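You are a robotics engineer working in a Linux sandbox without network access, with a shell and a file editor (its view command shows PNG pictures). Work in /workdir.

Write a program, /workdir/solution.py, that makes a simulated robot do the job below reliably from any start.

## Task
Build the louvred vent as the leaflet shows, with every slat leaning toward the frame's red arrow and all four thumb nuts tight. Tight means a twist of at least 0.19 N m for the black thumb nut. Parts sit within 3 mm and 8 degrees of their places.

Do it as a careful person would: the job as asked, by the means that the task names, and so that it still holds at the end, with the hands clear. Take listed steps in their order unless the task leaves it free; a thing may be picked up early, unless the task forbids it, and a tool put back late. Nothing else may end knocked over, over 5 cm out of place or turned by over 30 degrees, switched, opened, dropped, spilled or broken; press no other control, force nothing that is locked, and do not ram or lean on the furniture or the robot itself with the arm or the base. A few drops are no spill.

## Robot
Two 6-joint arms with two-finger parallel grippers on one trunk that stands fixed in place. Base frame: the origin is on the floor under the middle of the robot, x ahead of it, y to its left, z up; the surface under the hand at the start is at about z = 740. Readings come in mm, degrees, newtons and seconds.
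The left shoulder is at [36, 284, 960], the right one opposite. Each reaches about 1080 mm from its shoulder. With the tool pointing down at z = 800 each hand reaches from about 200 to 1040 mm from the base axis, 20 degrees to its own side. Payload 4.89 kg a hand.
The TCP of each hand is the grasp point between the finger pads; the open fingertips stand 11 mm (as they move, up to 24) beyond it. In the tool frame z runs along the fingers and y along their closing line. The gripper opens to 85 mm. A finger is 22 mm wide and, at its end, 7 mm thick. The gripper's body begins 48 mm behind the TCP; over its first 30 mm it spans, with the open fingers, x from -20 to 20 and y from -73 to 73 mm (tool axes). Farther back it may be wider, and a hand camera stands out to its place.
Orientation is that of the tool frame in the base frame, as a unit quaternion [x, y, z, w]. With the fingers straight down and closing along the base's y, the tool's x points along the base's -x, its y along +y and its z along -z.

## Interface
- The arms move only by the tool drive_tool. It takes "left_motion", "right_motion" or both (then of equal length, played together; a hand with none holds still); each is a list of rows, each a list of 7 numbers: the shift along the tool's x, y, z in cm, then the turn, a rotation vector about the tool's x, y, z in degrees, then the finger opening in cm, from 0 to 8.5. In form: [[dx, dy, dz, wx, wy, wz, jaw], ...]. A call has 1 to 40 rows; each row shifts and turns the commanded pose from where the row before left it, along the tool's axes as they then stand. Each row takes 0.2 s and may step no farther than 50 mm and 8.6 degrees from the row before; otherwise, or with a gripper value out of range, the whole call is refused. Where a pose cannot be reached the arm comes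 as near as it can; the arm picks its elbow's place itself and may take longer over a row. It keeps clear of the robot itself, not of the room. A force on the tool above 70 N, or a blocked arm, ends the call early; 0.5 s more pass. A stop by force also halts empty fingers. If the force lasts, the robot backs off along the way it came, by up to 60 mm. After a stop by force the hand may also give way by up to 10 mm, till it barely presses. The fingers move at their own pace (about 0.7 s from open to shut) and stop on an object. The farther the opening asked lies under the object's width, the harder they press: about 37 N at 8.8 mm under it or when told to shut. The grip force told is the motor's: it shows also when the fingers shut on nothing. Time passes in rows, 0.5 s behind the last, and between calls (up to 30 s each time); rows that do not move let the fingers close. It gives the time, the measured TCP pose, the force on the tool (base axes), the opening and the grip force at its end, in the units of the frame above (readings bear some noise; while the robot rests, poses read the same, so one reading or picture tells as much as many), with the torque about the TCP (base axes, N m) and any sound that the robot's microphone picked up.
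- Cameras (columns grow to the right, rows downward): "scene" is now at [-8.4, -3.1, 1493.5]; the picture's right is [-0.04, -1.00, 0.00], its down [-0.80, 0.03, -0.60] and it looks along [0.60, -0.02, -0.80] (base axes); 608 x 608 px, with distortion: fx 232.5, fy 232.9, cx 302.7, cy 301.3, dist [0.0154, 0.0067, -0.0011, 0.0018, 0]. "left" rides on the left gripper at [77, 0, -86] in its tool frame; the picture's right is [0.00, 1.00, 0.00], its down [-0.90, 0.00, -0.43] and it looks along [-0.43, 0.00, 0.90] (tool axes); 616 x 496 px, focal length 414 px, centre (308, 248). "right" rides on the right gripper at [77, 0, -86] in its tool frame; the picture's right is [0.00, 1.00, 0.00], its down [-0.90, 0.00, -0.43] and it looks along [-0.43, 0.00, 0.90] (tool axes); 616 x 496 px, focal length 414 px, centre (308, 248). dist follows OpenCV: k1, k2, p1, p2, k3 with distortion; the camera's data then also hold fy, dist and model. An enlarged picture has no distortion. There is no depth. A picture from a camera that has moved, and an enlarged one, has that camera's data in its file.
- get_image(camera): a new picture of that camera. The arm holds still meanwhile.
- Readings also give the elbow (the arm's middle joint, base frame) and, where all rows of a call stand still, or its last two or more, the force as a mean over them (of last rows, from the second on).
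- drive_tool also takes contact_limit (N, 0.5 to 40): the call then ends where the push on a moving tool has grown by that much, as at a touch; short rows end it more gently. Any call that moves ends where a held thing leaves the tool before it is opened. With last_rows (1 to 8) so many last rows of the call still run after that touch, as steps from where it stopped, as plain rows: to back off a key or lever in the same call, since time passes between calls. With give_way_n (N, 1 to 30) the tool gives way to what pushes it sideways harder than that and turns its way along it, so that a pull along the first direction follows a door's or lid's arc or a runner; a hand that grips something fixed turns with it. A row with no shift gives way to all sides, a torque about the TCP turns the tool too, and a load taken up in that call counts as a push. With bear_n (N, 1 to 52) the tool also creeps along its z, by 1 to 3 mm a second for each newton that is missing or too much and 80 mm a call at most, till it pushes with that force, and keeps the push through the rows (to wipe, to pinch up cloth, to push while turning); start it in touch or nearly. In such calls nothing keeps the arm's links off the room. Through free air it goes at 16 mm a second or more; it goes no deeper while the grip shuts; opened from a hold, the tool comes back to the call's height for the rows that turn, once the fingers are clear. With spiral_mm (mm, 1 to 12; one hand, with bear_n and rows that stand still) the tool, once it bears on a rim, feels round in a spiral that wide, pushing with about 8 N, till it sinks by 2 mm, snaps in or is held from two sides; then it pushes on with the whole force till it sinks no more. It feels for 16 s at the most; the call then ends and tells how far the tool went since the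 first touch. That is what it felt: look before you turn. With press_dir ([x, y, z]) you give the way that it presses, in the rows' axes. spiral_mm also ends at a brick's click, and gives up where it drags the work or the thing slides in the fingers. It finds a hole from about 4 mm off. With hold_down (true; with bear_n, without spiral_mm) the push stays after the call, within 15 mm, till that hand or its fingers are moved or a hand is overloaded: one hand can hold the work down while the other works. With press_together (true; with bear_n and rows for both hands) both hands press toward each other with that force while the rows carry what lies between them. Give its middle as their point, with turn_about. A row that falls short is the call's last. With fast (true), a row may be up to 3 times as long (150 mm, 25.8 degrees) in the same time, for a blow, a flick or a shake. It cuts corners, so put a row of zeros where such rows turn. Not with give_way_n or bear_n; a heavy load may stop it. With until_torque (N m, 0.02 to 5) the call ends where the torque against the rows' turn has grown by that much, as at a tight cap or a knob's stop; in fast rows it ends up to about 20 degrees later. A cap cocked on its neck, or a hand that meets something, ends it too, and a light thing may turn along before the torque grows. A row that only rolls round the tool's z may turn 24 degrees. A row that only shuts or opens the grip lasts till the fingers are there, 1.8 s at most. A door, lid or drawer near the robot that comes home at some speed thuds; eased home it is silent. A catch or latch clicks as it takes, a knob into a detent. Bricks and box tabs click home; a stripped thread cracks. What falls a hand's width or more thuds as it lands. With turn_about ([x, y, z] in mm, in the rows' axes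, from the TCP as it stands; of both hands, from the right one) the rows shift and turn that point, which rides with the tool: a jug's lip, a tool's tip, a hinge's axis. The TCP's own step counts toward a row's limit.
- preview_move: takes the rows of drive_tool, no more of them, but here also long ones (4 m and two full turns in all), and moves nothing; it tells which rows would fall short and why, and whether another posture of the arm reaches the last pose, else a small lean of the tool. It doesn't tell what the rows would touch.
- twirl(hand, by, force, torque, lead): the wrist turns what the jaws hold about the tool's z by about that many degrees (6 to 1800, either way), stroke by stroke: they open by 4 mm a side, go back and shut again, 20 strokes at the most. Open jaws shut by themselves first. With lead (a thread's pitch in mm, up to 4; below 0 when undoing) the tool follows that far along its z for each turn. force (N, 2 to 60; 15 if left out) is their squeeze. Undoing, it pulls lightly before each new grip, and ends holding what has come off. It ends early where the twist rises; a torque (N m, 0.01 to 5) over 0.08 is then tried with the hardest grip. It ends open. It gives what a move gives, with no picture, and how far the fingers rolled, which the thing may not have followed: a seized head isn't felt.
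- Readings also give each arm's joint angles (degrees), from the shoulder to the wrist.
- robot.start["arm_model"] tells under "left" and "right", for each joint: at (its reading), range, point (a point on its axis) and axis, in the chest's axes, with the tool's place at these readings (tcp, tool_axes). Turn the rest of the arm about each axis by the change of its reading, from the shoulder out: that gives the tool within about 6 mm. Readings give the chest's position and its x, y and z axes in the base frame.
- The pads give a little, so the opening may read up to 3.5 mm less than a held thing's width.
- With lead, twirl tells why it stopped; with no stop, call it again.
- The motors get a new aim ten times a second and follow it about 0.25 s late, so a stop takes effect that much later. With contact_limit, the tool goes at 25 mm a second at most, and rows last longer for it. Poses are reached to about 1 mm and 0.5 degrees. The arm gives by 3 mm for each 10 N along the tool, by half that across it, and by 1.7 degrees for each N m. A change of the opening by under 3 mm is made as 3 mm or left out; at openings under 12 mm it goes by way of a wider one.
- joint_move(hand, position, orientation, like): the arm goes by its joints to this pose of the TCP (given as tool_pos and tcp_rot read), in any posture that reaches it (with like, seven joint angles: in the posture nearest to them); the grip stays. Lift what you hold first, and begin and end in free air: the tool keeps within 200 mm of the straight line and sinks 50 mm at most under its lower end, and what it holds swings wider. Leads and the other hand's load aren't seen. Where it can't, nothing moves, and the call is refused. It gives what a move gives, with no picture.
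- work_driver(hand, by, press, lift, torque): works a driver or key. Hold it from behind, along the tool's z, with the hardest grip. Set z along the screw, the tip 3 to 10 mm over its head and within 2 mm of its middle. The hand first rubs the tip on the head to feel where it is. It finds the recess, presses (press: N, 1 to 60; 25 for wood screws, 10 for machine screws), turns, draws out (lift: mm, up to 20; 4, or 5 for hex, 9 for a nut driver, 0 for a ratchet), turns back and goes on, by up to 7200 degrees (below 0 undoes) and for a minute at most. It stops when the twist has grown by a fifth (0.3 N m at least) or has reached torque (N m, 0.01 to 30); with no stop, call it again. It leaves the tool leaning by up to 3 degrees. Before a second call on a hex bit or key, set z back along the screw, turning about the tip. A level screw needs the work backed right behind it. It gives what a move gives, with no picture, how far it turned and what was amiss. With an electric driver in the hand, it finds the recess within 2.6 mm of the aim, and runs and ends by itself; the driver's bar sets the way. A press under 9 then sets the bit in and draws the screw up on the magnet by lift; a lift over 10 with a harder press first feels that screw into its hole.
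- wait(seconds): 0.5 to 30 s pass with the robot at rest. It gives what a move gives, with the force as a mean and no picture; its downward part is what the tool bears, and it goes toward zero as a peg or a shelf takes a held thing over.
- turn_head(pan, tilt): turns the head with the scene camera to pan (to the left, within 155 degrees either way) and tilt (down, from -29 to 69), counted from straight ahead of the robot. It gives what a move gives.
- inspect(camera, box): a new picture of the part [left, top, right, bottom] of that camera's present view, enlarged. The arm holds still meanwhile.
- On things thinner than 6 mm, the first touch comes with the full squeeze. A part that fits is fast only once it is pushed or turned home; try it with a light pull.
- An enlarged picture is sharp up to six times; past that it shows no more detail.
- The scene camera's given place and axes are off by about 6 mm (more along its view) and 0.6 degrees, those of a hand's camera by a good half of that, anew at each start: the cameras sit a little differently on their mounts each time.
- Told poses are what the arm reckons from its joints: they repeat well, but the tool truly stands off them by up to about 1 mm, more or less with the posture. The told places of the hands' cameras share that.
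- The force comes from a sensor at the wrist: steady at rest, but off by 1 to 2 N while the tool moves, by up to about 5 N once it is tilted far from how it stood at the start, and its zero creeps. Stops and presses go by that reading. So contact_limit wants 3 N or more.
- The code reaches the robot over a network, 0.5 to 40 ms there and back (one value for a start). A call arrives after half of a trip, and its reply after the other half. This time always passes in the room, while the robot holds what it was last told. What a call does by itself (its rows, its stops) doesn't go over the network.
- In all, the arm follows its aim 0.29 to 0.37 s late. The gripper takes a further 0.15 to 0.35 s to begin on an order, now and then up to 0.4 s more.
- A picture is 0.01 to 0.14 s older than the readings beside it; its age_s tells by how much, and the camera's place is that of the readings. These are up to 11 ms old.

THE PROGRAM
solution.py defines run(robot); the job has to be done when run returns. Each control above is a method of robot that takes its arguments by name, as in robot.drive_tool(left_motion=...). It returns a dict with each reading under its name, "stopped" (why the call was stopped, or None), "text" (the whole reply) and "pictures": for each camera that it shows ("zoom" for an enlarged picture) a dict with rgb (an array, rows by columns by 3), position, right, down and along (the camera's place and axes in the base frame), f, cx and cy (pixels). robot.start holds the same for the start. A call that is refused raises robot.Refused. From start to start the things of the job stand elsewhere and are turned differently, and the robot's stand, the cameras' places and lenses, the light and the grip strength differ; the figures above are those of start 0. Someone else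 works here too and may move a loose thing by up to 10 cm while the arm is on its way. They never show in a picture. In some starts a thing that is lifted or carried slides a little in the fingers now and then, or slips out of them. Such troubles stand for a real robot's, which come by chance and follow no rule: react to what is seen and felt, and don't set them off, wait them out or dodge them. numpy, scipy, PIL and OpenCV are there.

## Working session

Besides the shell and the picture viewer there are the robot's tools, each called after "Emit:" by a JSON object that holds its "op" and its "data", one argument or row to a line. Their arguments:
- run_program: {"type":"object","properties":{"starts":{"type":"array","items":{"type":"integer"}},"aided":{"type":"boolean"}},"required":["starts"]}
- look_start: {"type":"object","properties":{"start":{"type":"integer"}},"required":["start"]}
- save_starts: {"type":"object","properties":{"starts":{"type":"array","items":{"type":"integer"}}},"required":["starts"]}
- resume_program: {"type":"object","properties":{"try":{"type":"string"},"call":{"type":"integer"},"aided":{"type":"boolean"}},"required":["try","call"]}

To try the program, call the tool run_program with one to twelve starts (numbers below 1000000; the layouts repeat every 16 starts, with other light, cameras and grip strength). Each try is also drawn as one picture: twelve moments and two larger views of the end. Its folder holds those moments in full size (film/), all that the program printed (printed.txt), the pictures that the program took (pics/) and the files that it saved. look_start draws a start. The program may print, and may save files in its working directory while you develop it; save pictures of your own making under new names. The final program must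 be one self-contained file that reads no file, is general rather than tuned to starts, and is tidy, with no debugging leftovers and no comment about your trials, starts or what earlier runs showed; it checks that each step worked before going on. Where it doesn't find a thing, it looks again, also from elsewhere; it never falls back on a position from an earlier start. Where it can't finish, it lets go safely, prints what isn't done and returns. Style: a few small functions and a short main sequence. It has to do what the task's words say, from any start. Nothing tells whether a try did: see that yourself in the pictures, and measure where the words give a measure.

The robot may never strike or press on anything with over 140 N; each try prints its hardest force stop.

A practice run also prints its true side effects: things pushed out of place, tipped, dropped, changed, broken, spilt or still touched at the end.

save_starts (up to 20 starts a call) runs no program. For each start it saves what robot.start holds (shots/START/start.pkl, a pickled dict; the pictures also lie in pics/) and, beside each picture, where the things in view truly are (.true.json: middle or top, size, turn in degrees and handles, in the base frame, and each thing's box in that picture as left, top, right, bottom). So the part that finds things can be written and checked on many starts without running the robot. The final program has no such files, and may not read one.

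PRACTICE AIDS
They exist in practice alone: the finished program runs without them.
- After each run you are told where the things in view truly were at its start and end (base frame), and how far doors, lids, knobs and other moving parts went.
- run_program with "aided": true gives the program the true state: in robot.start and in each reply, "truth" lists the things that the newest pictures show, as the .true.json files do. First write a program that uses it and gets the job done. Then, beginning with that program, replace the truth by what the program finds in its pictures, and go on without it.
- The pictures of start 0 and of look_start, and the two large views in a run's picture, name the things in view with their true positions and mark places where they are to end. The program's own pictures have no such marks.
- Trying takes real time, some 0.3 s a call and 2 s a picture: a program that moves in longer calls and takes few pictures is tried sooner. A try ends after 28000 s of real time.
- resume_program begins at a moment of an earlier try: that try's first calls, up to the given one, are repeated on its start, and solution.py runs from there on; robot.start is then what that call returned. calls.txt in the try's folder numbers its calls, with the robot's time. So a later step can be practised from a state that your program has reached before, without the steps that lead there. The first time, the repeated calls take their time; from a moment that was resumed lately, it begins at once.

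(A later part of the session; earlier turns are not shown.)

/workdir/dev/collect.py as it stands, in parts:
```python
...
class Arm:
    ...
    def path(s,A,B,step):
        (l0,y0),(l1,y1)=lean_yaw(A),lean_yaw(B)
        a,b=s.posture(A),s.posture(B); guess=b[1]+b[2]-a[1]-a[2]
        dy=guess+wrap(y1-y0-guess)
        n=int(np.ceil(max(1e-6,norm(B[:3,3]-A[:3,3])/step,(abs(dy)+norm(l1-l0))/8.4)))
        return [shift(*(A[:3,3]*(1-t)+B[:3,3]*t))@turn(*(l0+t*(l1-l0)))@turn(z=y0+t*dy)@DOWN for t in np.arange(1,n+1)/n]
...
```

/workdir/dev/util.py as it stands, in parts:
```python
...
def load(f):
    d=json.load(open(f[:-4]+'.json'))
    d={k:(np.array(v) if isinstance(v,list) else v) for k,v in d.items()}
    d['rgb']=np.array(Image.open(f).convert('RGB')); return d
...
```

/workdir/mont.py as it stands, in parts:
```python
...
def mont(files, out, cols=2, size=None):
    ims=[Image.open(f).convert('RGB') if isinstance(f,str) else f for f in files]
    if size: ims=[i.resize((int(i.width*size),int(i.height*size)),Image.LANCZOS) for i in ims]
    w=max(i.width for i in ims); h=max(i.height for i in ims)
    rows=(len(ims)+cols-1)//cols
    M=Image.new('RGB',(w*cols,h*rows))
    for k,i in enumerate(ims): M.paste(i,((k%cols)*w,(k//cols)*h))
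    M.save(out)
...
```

View /workdir/start0/pics/000_scene.png

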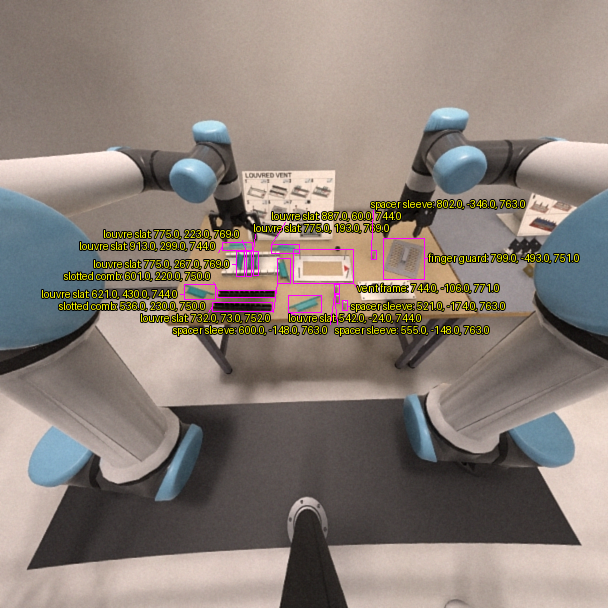

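```bash
cd /workdir && cat mont.py dev/util.py && cat > dev/dat.py <<'EOF'
import pickle, cv2, numpy as np
STARTS=[16,18,19,21,22,23,24,26,27,28,29,31]
def data(s):
    d=pickle.load(open(f'/workdir/data/{s}.pkl','rb'))
    return d
def pic(e):
    p=dict(e['pic']); p['rgb']=cv2.imdecode(p['rgb'],1); return p
EOF
python - <<'EOF'
import sys; sys.path.insert(0,'dev')
from dat import *
from mont import *
from PIL import Image
d=data(16)
print([(e['tag'],e['thing'] and e['thing']['name'].split()[-1]) for e in d['log']])
ims=[Image.fromarray(pic(e)['rgb']) for e in d['log'] if e['tag']=='zoom']
print([i.size for i in ims])
mont(ims,'tmp/a.png',2,1)
EOF
```

```text
import sys
from PIL import Image
def mont(files, out, cols=2, size=None):
    ims=[Image.open(f).convert('RGB') if isinstance(f,str) else f for f in files]
    if size: ims=[i.resize((int(i.width*size),int(i.height*size)),Image.LANCZOS) for i in ims]
    w=max(i.width for i in ims); h=max(i.height for i in ims)
    rows=(len(ims)+cols-1)//cols
    M=Image.new('RGB',(w*cols,h*rows))
    for k,i in enumerate(ims): M.paste(i,((k%cols)*w,(k//cols)*h))
    M.save(out)
if __name__=='__main__':
    mont(sys.argv[4:],sys.argv[1],int(sys.argv[2]),float(sys.argv[3]))
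import json,numpy as np,cv2
from PIL import Image
np.set_printoptions(precision=2, suppress=True, linewidth=160)
def load(f):
    d=json.load(open(f[:-4]+'.json'))
    d={k:(np.array(v) if isinstance(v,list) else v) for k,v in d.items()}
    d['rgb']=np.array(Image.open(f).convert('RGB')); return d
def bp(p,u,v,z):
    d=p['along']+p['right']*(u-p['cx'])/p['f']+p['down']*(v-p['cy'])/p['f']
    return p['position']+d*(z-p['position'][2])/d[2]
[('scene', None), ('zoom', None), ('zoom', None), ('zoom', None), ('zoom', None), ('cal', 'frame'), ('cal', 'frame'), ('cal', 'frame'), ('far', 'slat'), ('near', 'slat'), ('far', 'slat'), ('near', 'slat'), ('far', 'slat'), ('near', 'slat'), ('far', 'comb'), ('near', 'comb'), ('far', 'slat'), ('near', 'slat'), ('far', 'comb'), ('near', 'comb'), ('far', 'slat'), ('near', 'slat'), ('far', 'slat'), ('near', 'slat'), ('far', 'slat'), ('near', 'slat'), ('cal', 'frame'), ('cal', 'frame'), ('cal', 'frame'), ('far', 'guard'), ('near', 'guard'), ('far', 'sleeve'), ('near', 'sleeve'), ('far', 'sleeve'), ('near', 'sleeve'), ('far', 'sleeve'), ('near', 'sleeve'), ('far', 'sleeve'), ('near', 'sleeve'), ('far', 'slat'), ('near', 'slat')]
[(608, 608), (608, 608), (608, 608), (608, 608)]
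```

View /workdir/tmp/a.png

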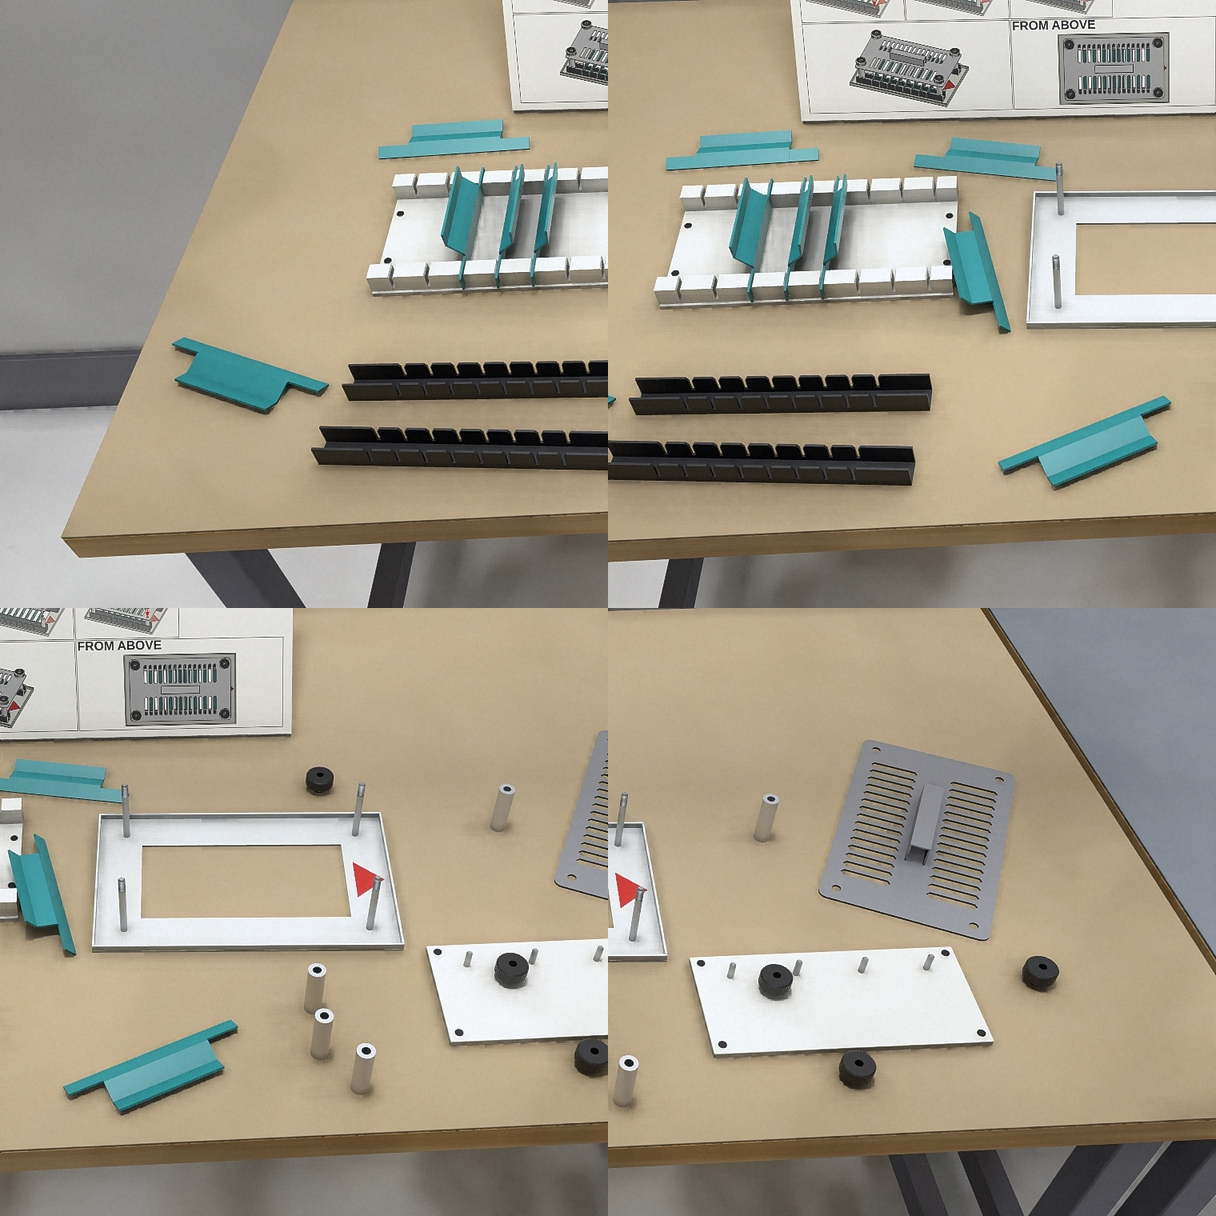

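```bash
cd /workdir && python - <<'EOF'
import sys; sys.path.insert(0,'dev')
from dat import *
from mont import *
from PIL import Image
ims=[]
def top(d):
    # rectified top view z=742
    xs=np.arange(1120,370,-1.6); ys=np.arange(680,-780,-1.6)
    X,Y=np.meshgrid(xs,ys,indexing='ij'); P=np.stack([X,Y,0*X+742],-1)
    out=np.zeros(X.shape+(3,),np.uint8); best=np.full(X.shape,1e9)
    for e in d['log']:
        if e['tag']!='zoom': continue
        p=pic(e); D=P-p['position']; z=D@p['along']
        u=(p['cx']+p['f']*(D@p['right'])/z).astype('f4'); v=(p['cy']+p['f']*(D@p['down'])/z).astype('f4')
        r=np.maximum(abs(u-304),abs(v-304)); m=(r<best)&(r<303)
        out[m]=cv2.remap(p['rgb'],u,v,cv2.INTER_AREA)[m]; best[m]=r[m]
    return out
for s in STARTS: ims.append(Image.fromarray(top(data(s))))
mont(ims[:6],'tmp/a.png',2,1); mont(ims[6:],'tmp/b.png',2,1)
EOF
```

```text
(no output)
```

View /workdir/tmp/a.png

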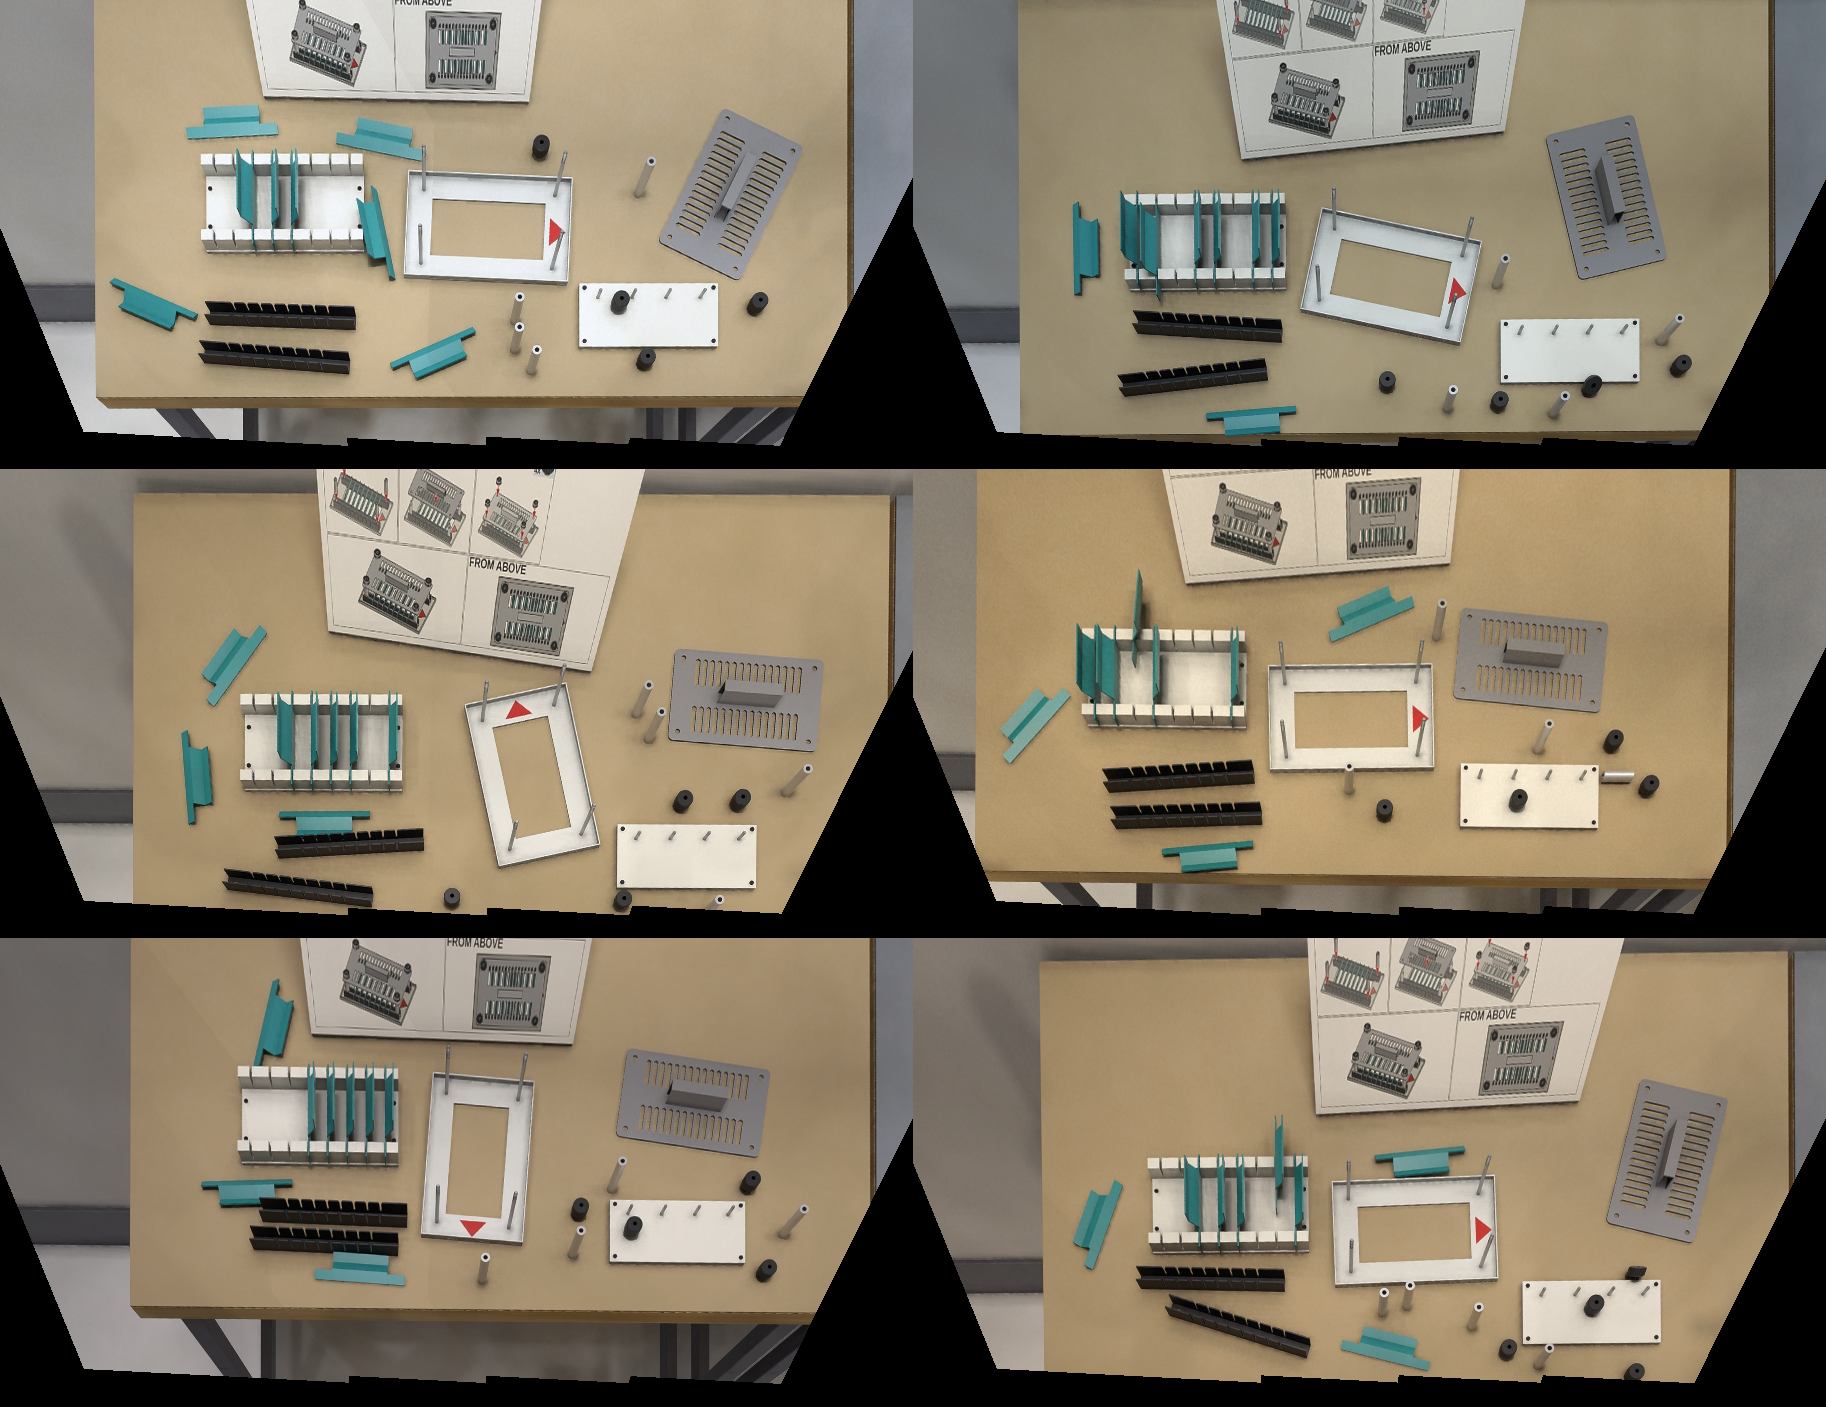

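View /workdir/tmp/b.png

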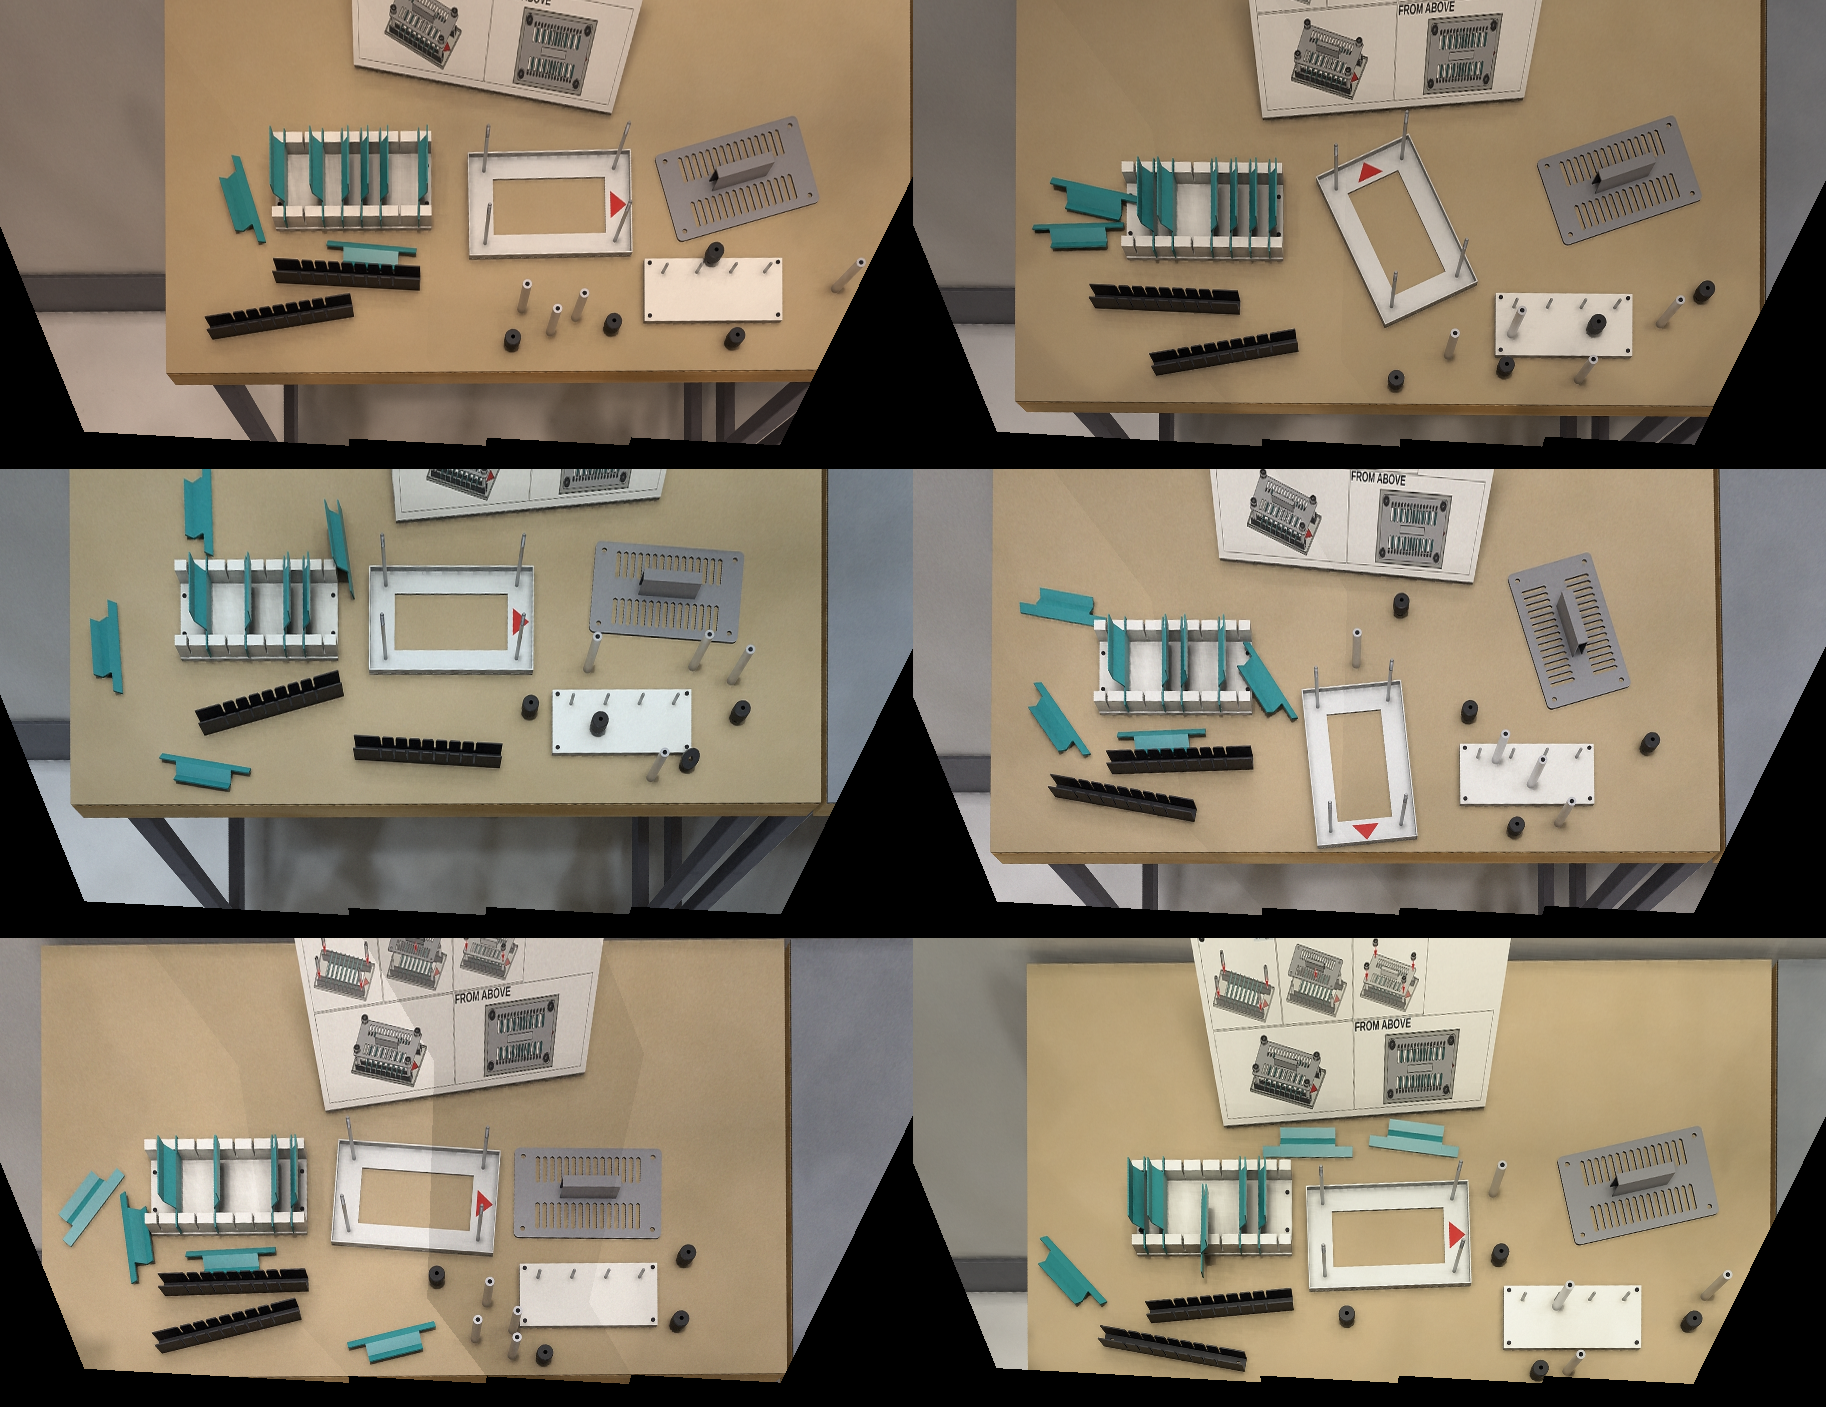

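```bash
cd /workdir && python - <<'EOF'
import sys; sys.path.insert(0,'dev')
from dat import *
from mont import *
from PIL import Image
ims=[]
for s,sel in [(23,[('cal','frame',0),('near','sleeve',0),('near','guard',0)]),(21,[('near','sleeve',0),('near','comb',0),('near','slat',4)]),(28,[('near','sleeve',1),('near','slat',0),('far','slat',2)])]:
    d=data(s)
    for tag,n,k in sel:
        es=[e for e in d['log'] if e['tag']==tag and e['thing']['name'].endswith(n)]
        ims.append(Image.fromarray(pic(es[k])['rgb']))
mont(ims,'tmp/a.png',3,1)
EOF
```

```text
(no output)
```

View /workdir/tmp/a.png

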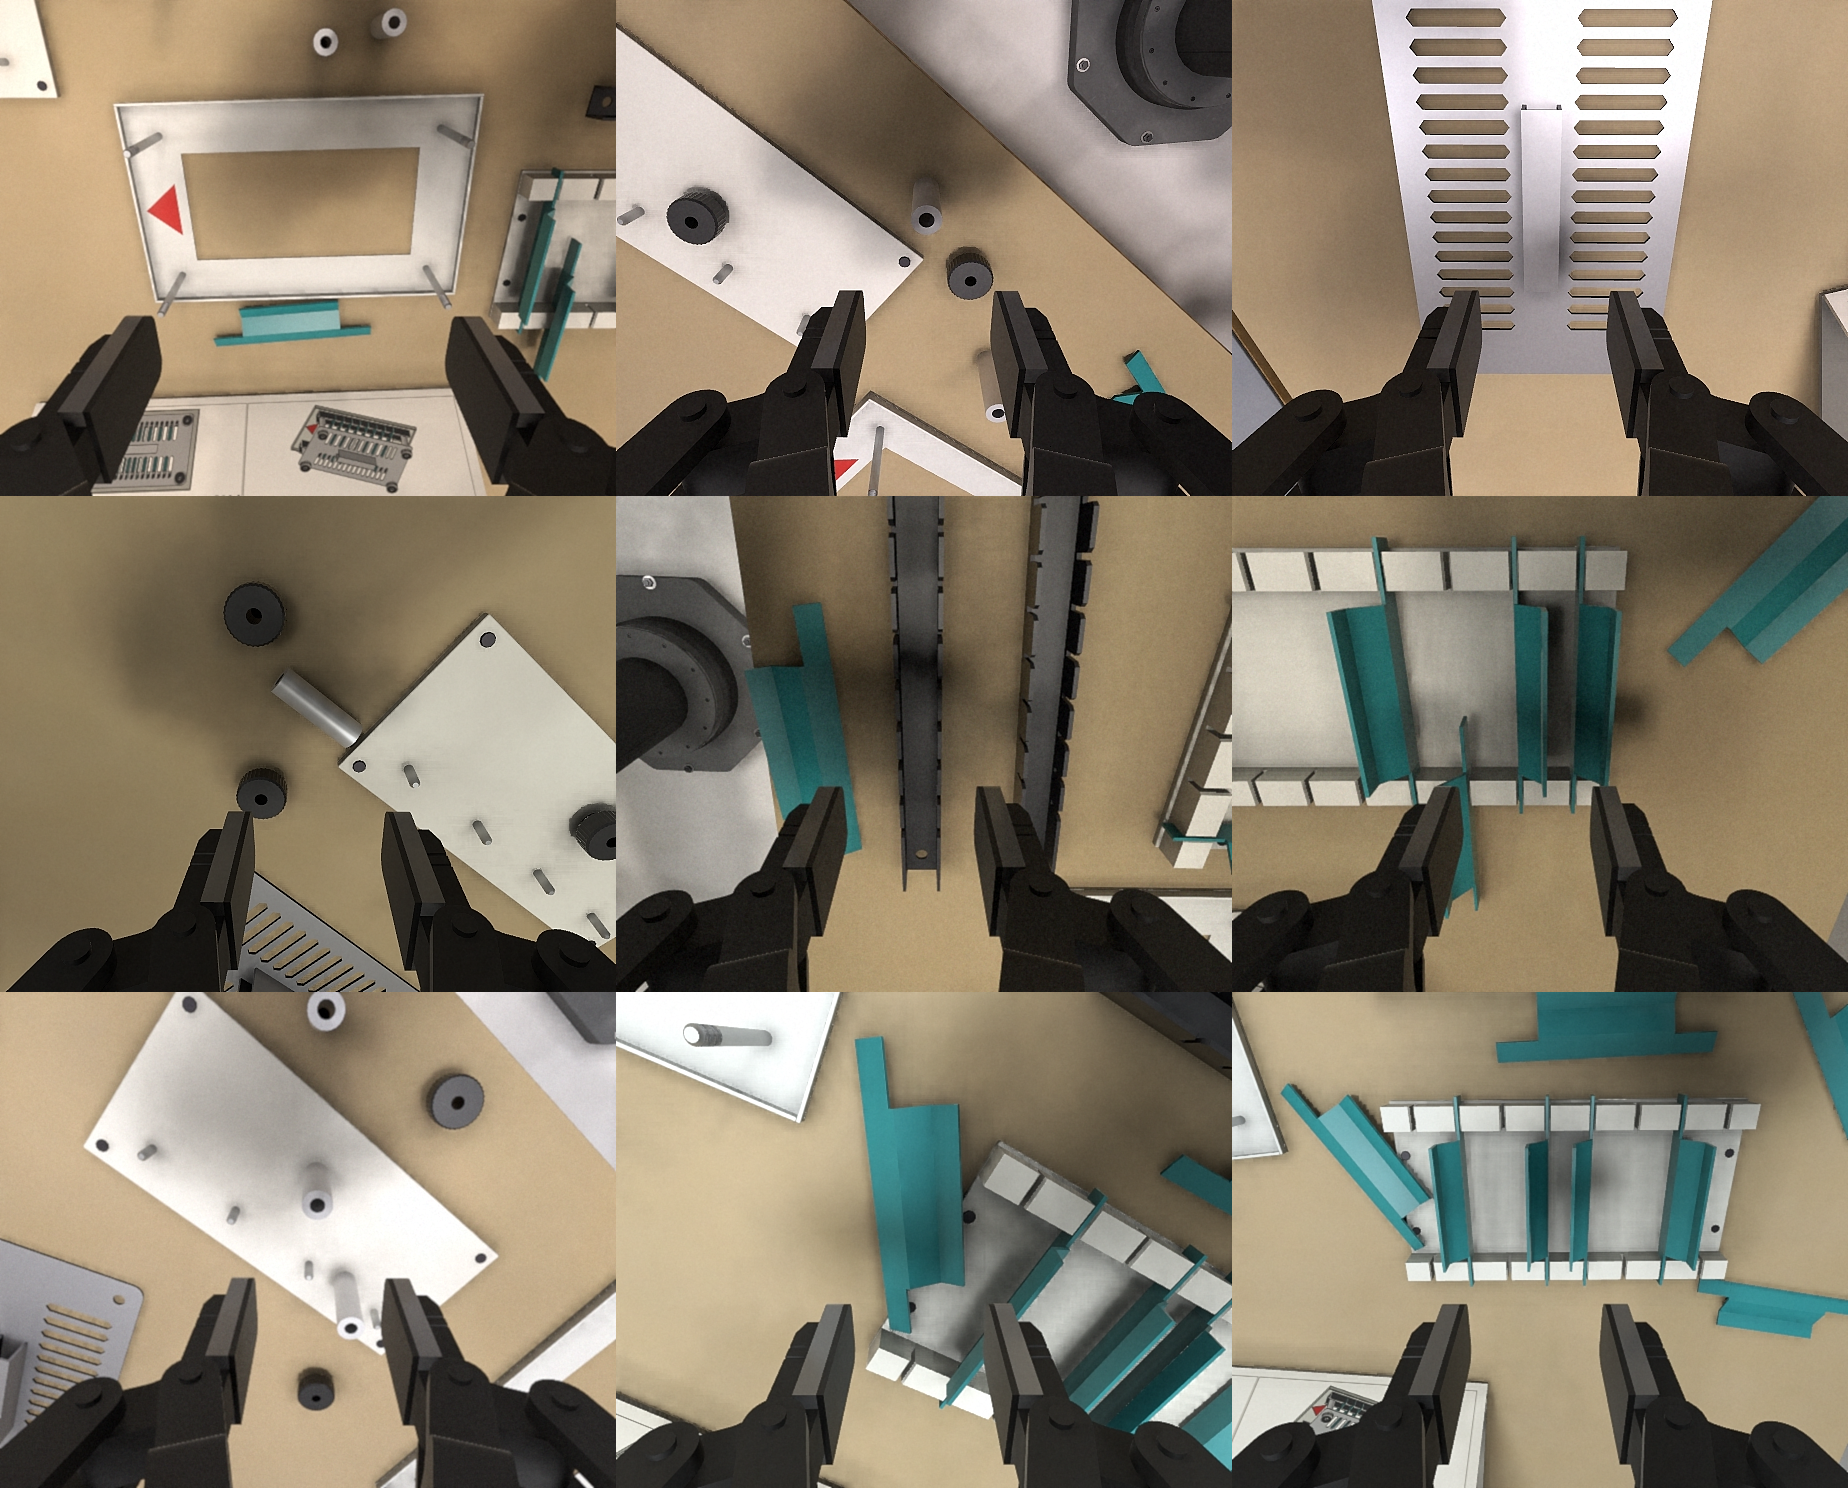

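```bash
cd /workdir && python - <<'EOF'
import sys; sys.path.insert(0,'dev')
from dat import *
from mont import *
from PIL import Image
d=data(23)
for e in d['log'][:5]:
    p=e['pic']; print({k:v for k,v in p.items() if k!='rgb'})
ims=[]
for s in (23,21,28):
    d=data(s)
    es=[e for e in d['log'] if e['tag']=='cal']
    for e in es[3:6]:
        ims.append(Image.fromarray(pic(e)['rgb']))
mont(ims,'tmp/a.png',3,1)
print(set(t['name'] for s in STARTS for t in data(s)['things']))
for t in data(23)['things']: print(t)
EOF
```

```text
{'position': array([  -2.4,   -4.4, 1502. ]), 'right': array([-0.0526, -0.9986,  0.    ]), 'down': array([-0.7299,  0.0385, -0.6824]), 'along': array([ 0.6815, -0.0359, -0.7309]), 'f': 244.6, 'cx': 302.7, 'cy': 301.3, 'fy': 245.0, 'dist': array([ 0.0154,  0.0067, -0.0011,  0.0018,  0.    ]), 'model': 'radial', 'age_s': 0.021}
{'position': array([  -2.4,   -4.4, 1502. ]), 'right': array([-0.0526, -0.9986,  0.    ]), 'down': array([-0.7299,  0.0384, -0.6824]), 'along': array([ 0.6815, -0.0359, -0.7309]), 'f': 1188.4, 'cx': 820.1, 'cy': 288.1, 'age_s': 0.028}
{'position': array([  -2.4,   -4.4, 1502. ]), 'right': array([-0.0526, -0.9986,  0.    ]), 'down': array([-0.7299,  0.0384, -0.6825]), 'along': array([ 0.6815, -0.0359, -0.7309]), 'f': 1200.5, 'cx': 508.5, 'cy': 300.2, 'age_s': 0.044}
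{'position': array([  -2.4,   -4.4, 1502. ]), 'right': array([-0.0526, -0.9986,  0.    ]), 'down': array([-0.7299,  0.0384, -0.6825]), 'along': array([ 0.6815, -0.0359, -0.7309]), 'f': 1212.0, 'cx': 182.1, 'cy': 312.5, 'age_s': 0.041}
{'position': array([  -2.4,   -4.4, 1502. ]), 'right': array([-0.0525, -0.9986,  0.    ]), 'down': array([-0.7299,  0.0384, -0.6825]), 'along': array([ 0.6815, -0.0359, -0.7309]), 'f': 1223.0, 'cx': -168.2, 'cy': 325.1, 'age_s': 0.034}
{'slotted comb', 'finger guard', 'vent frame', 'spacer sleeve', 'louvre slat'}
{'name': 'vent frame', 'centre': [637.0, -129.0, 771.0], 'size': [260.0, 164.0, 63.0], 'yaw': -88.0, 'tilt': 0, 'foot_top_z': [740.0, 803.0]}
{'name': 'slotted comb', 'centre': [485.0, 153.0, 750.0], 'size': [232.0, 22.0, 20.0], 'yaw': -108.0, 'tilt': 0, 'foot_top_z': [740.0, 760.0]}
{'name': 'slotted comb', 'centre': [561.0, 195.0, 750.0], 'size': [232.0, 22.0, 20.0], 'yaw': -92.0, 'tilt': 0, 'foot_top_z': [740.0, 760.0]}
{'name': 'louvre slat', 'centre': [659.0, 383.0, 744.0], 'size': [14.0, 144.0, 40.0], 'yaw': 70.0, 'tilt': 66, 'foot_top_z': [729.0, 758.0]}
{'name': 'louvre slat', 'centre': [733.0, 83.0, 769.0], 'size': [14.0, 144.0, 40.0], 'yaw': -90.0, 'tilt': 3, 'foot_top_z': [748.0, 789.0]}
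{'name': 'louvre slat', 'centre': [675.0, 217.0, 769.0], 'size': [14.0, 144.0, 40.0], 'yaw': 90.0, 'tilt': 3, 'foot_top_z': [748.0, 789.0]}
{'name': 'louvre slat', 'centre': [675.0, 173.0, 769.0], 'size': [14.0, 144.0, 40.0], 'yaw': -90.0, 'tilt': 3, 'foot_top_z': [748.0, 789.0]}
{'name': 'louvre slat', 'centre': [675.0, 143.0, 769.0], 'size': [14.0, 144.0, 40.0], 'yaw': -90.0, 'tilt': 3, 'foot_top_z': [748.0, 789.0]}
{'name': 'louvre slat', 'centre': [747.0, -140.0, 744.0], 'size': [14.0, 144.0, 40.0], 'yaw': -175.0, 'tilt': 66, 'foot_top_z': [729.0, 758.0]}
{'name': 'louvre slat', 'centre': [455.0, -84.0, 744.0], 'size': [14.0, 144.0, 40.0], 'yaw': -14.0, 'tilt': 66, 'foot_top_z': [729.0, 758.0]}
{'name': 'louvre slat', 'centre': [675.0, 53.0, 769.0], 'size': [14.0, 144.0, 40.0], 'yaw': -90.0, 'tilt': 3, 'foot_top_z': [748.0, 789.0]}
{'name': 'spacer sleeve', 'centre': [487.0, -219.0, 763.0], 'size': [14.0, 14.0, 46.0], 'yaw': 66.0, 'tilt': 0, 'foot_top_z': [740.0, 786.0]}
{'name': 'spacer sleeve', 'centre': [521.0, -115.0, 763.0], 'size': [14.0, 14.0, 46.0], 'yaw': 63.0, 'tilt': 0, 'foot_top_z': [740.0, 786.0]}
{'name': 'spacer sleeve', 'centre': [424.0, -325.0, 763.0], 'size': [14.0, 14.0, 46.0], 'yaw': 86.0, 'tilt': 0, 'foot_top_z': [740.0, 786.0]}
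{'name': 'spacer sleeve', 'centre': [510.0, -76.0, 763.0], 'size': [14.0, 14.0, 46.0], 'yaw': -137.0, 'tilt': 0, 'foot_top_z': [740.0, 786.0]}
{'name': 'finger guard', 'centre': [747.0, -534.0, 751.0], 'size': [236.0, 144.0, 22.0], 'yaw': -14.0, 'tilt': 0, 'foot_top_z': [740.0, 762.0]}
```

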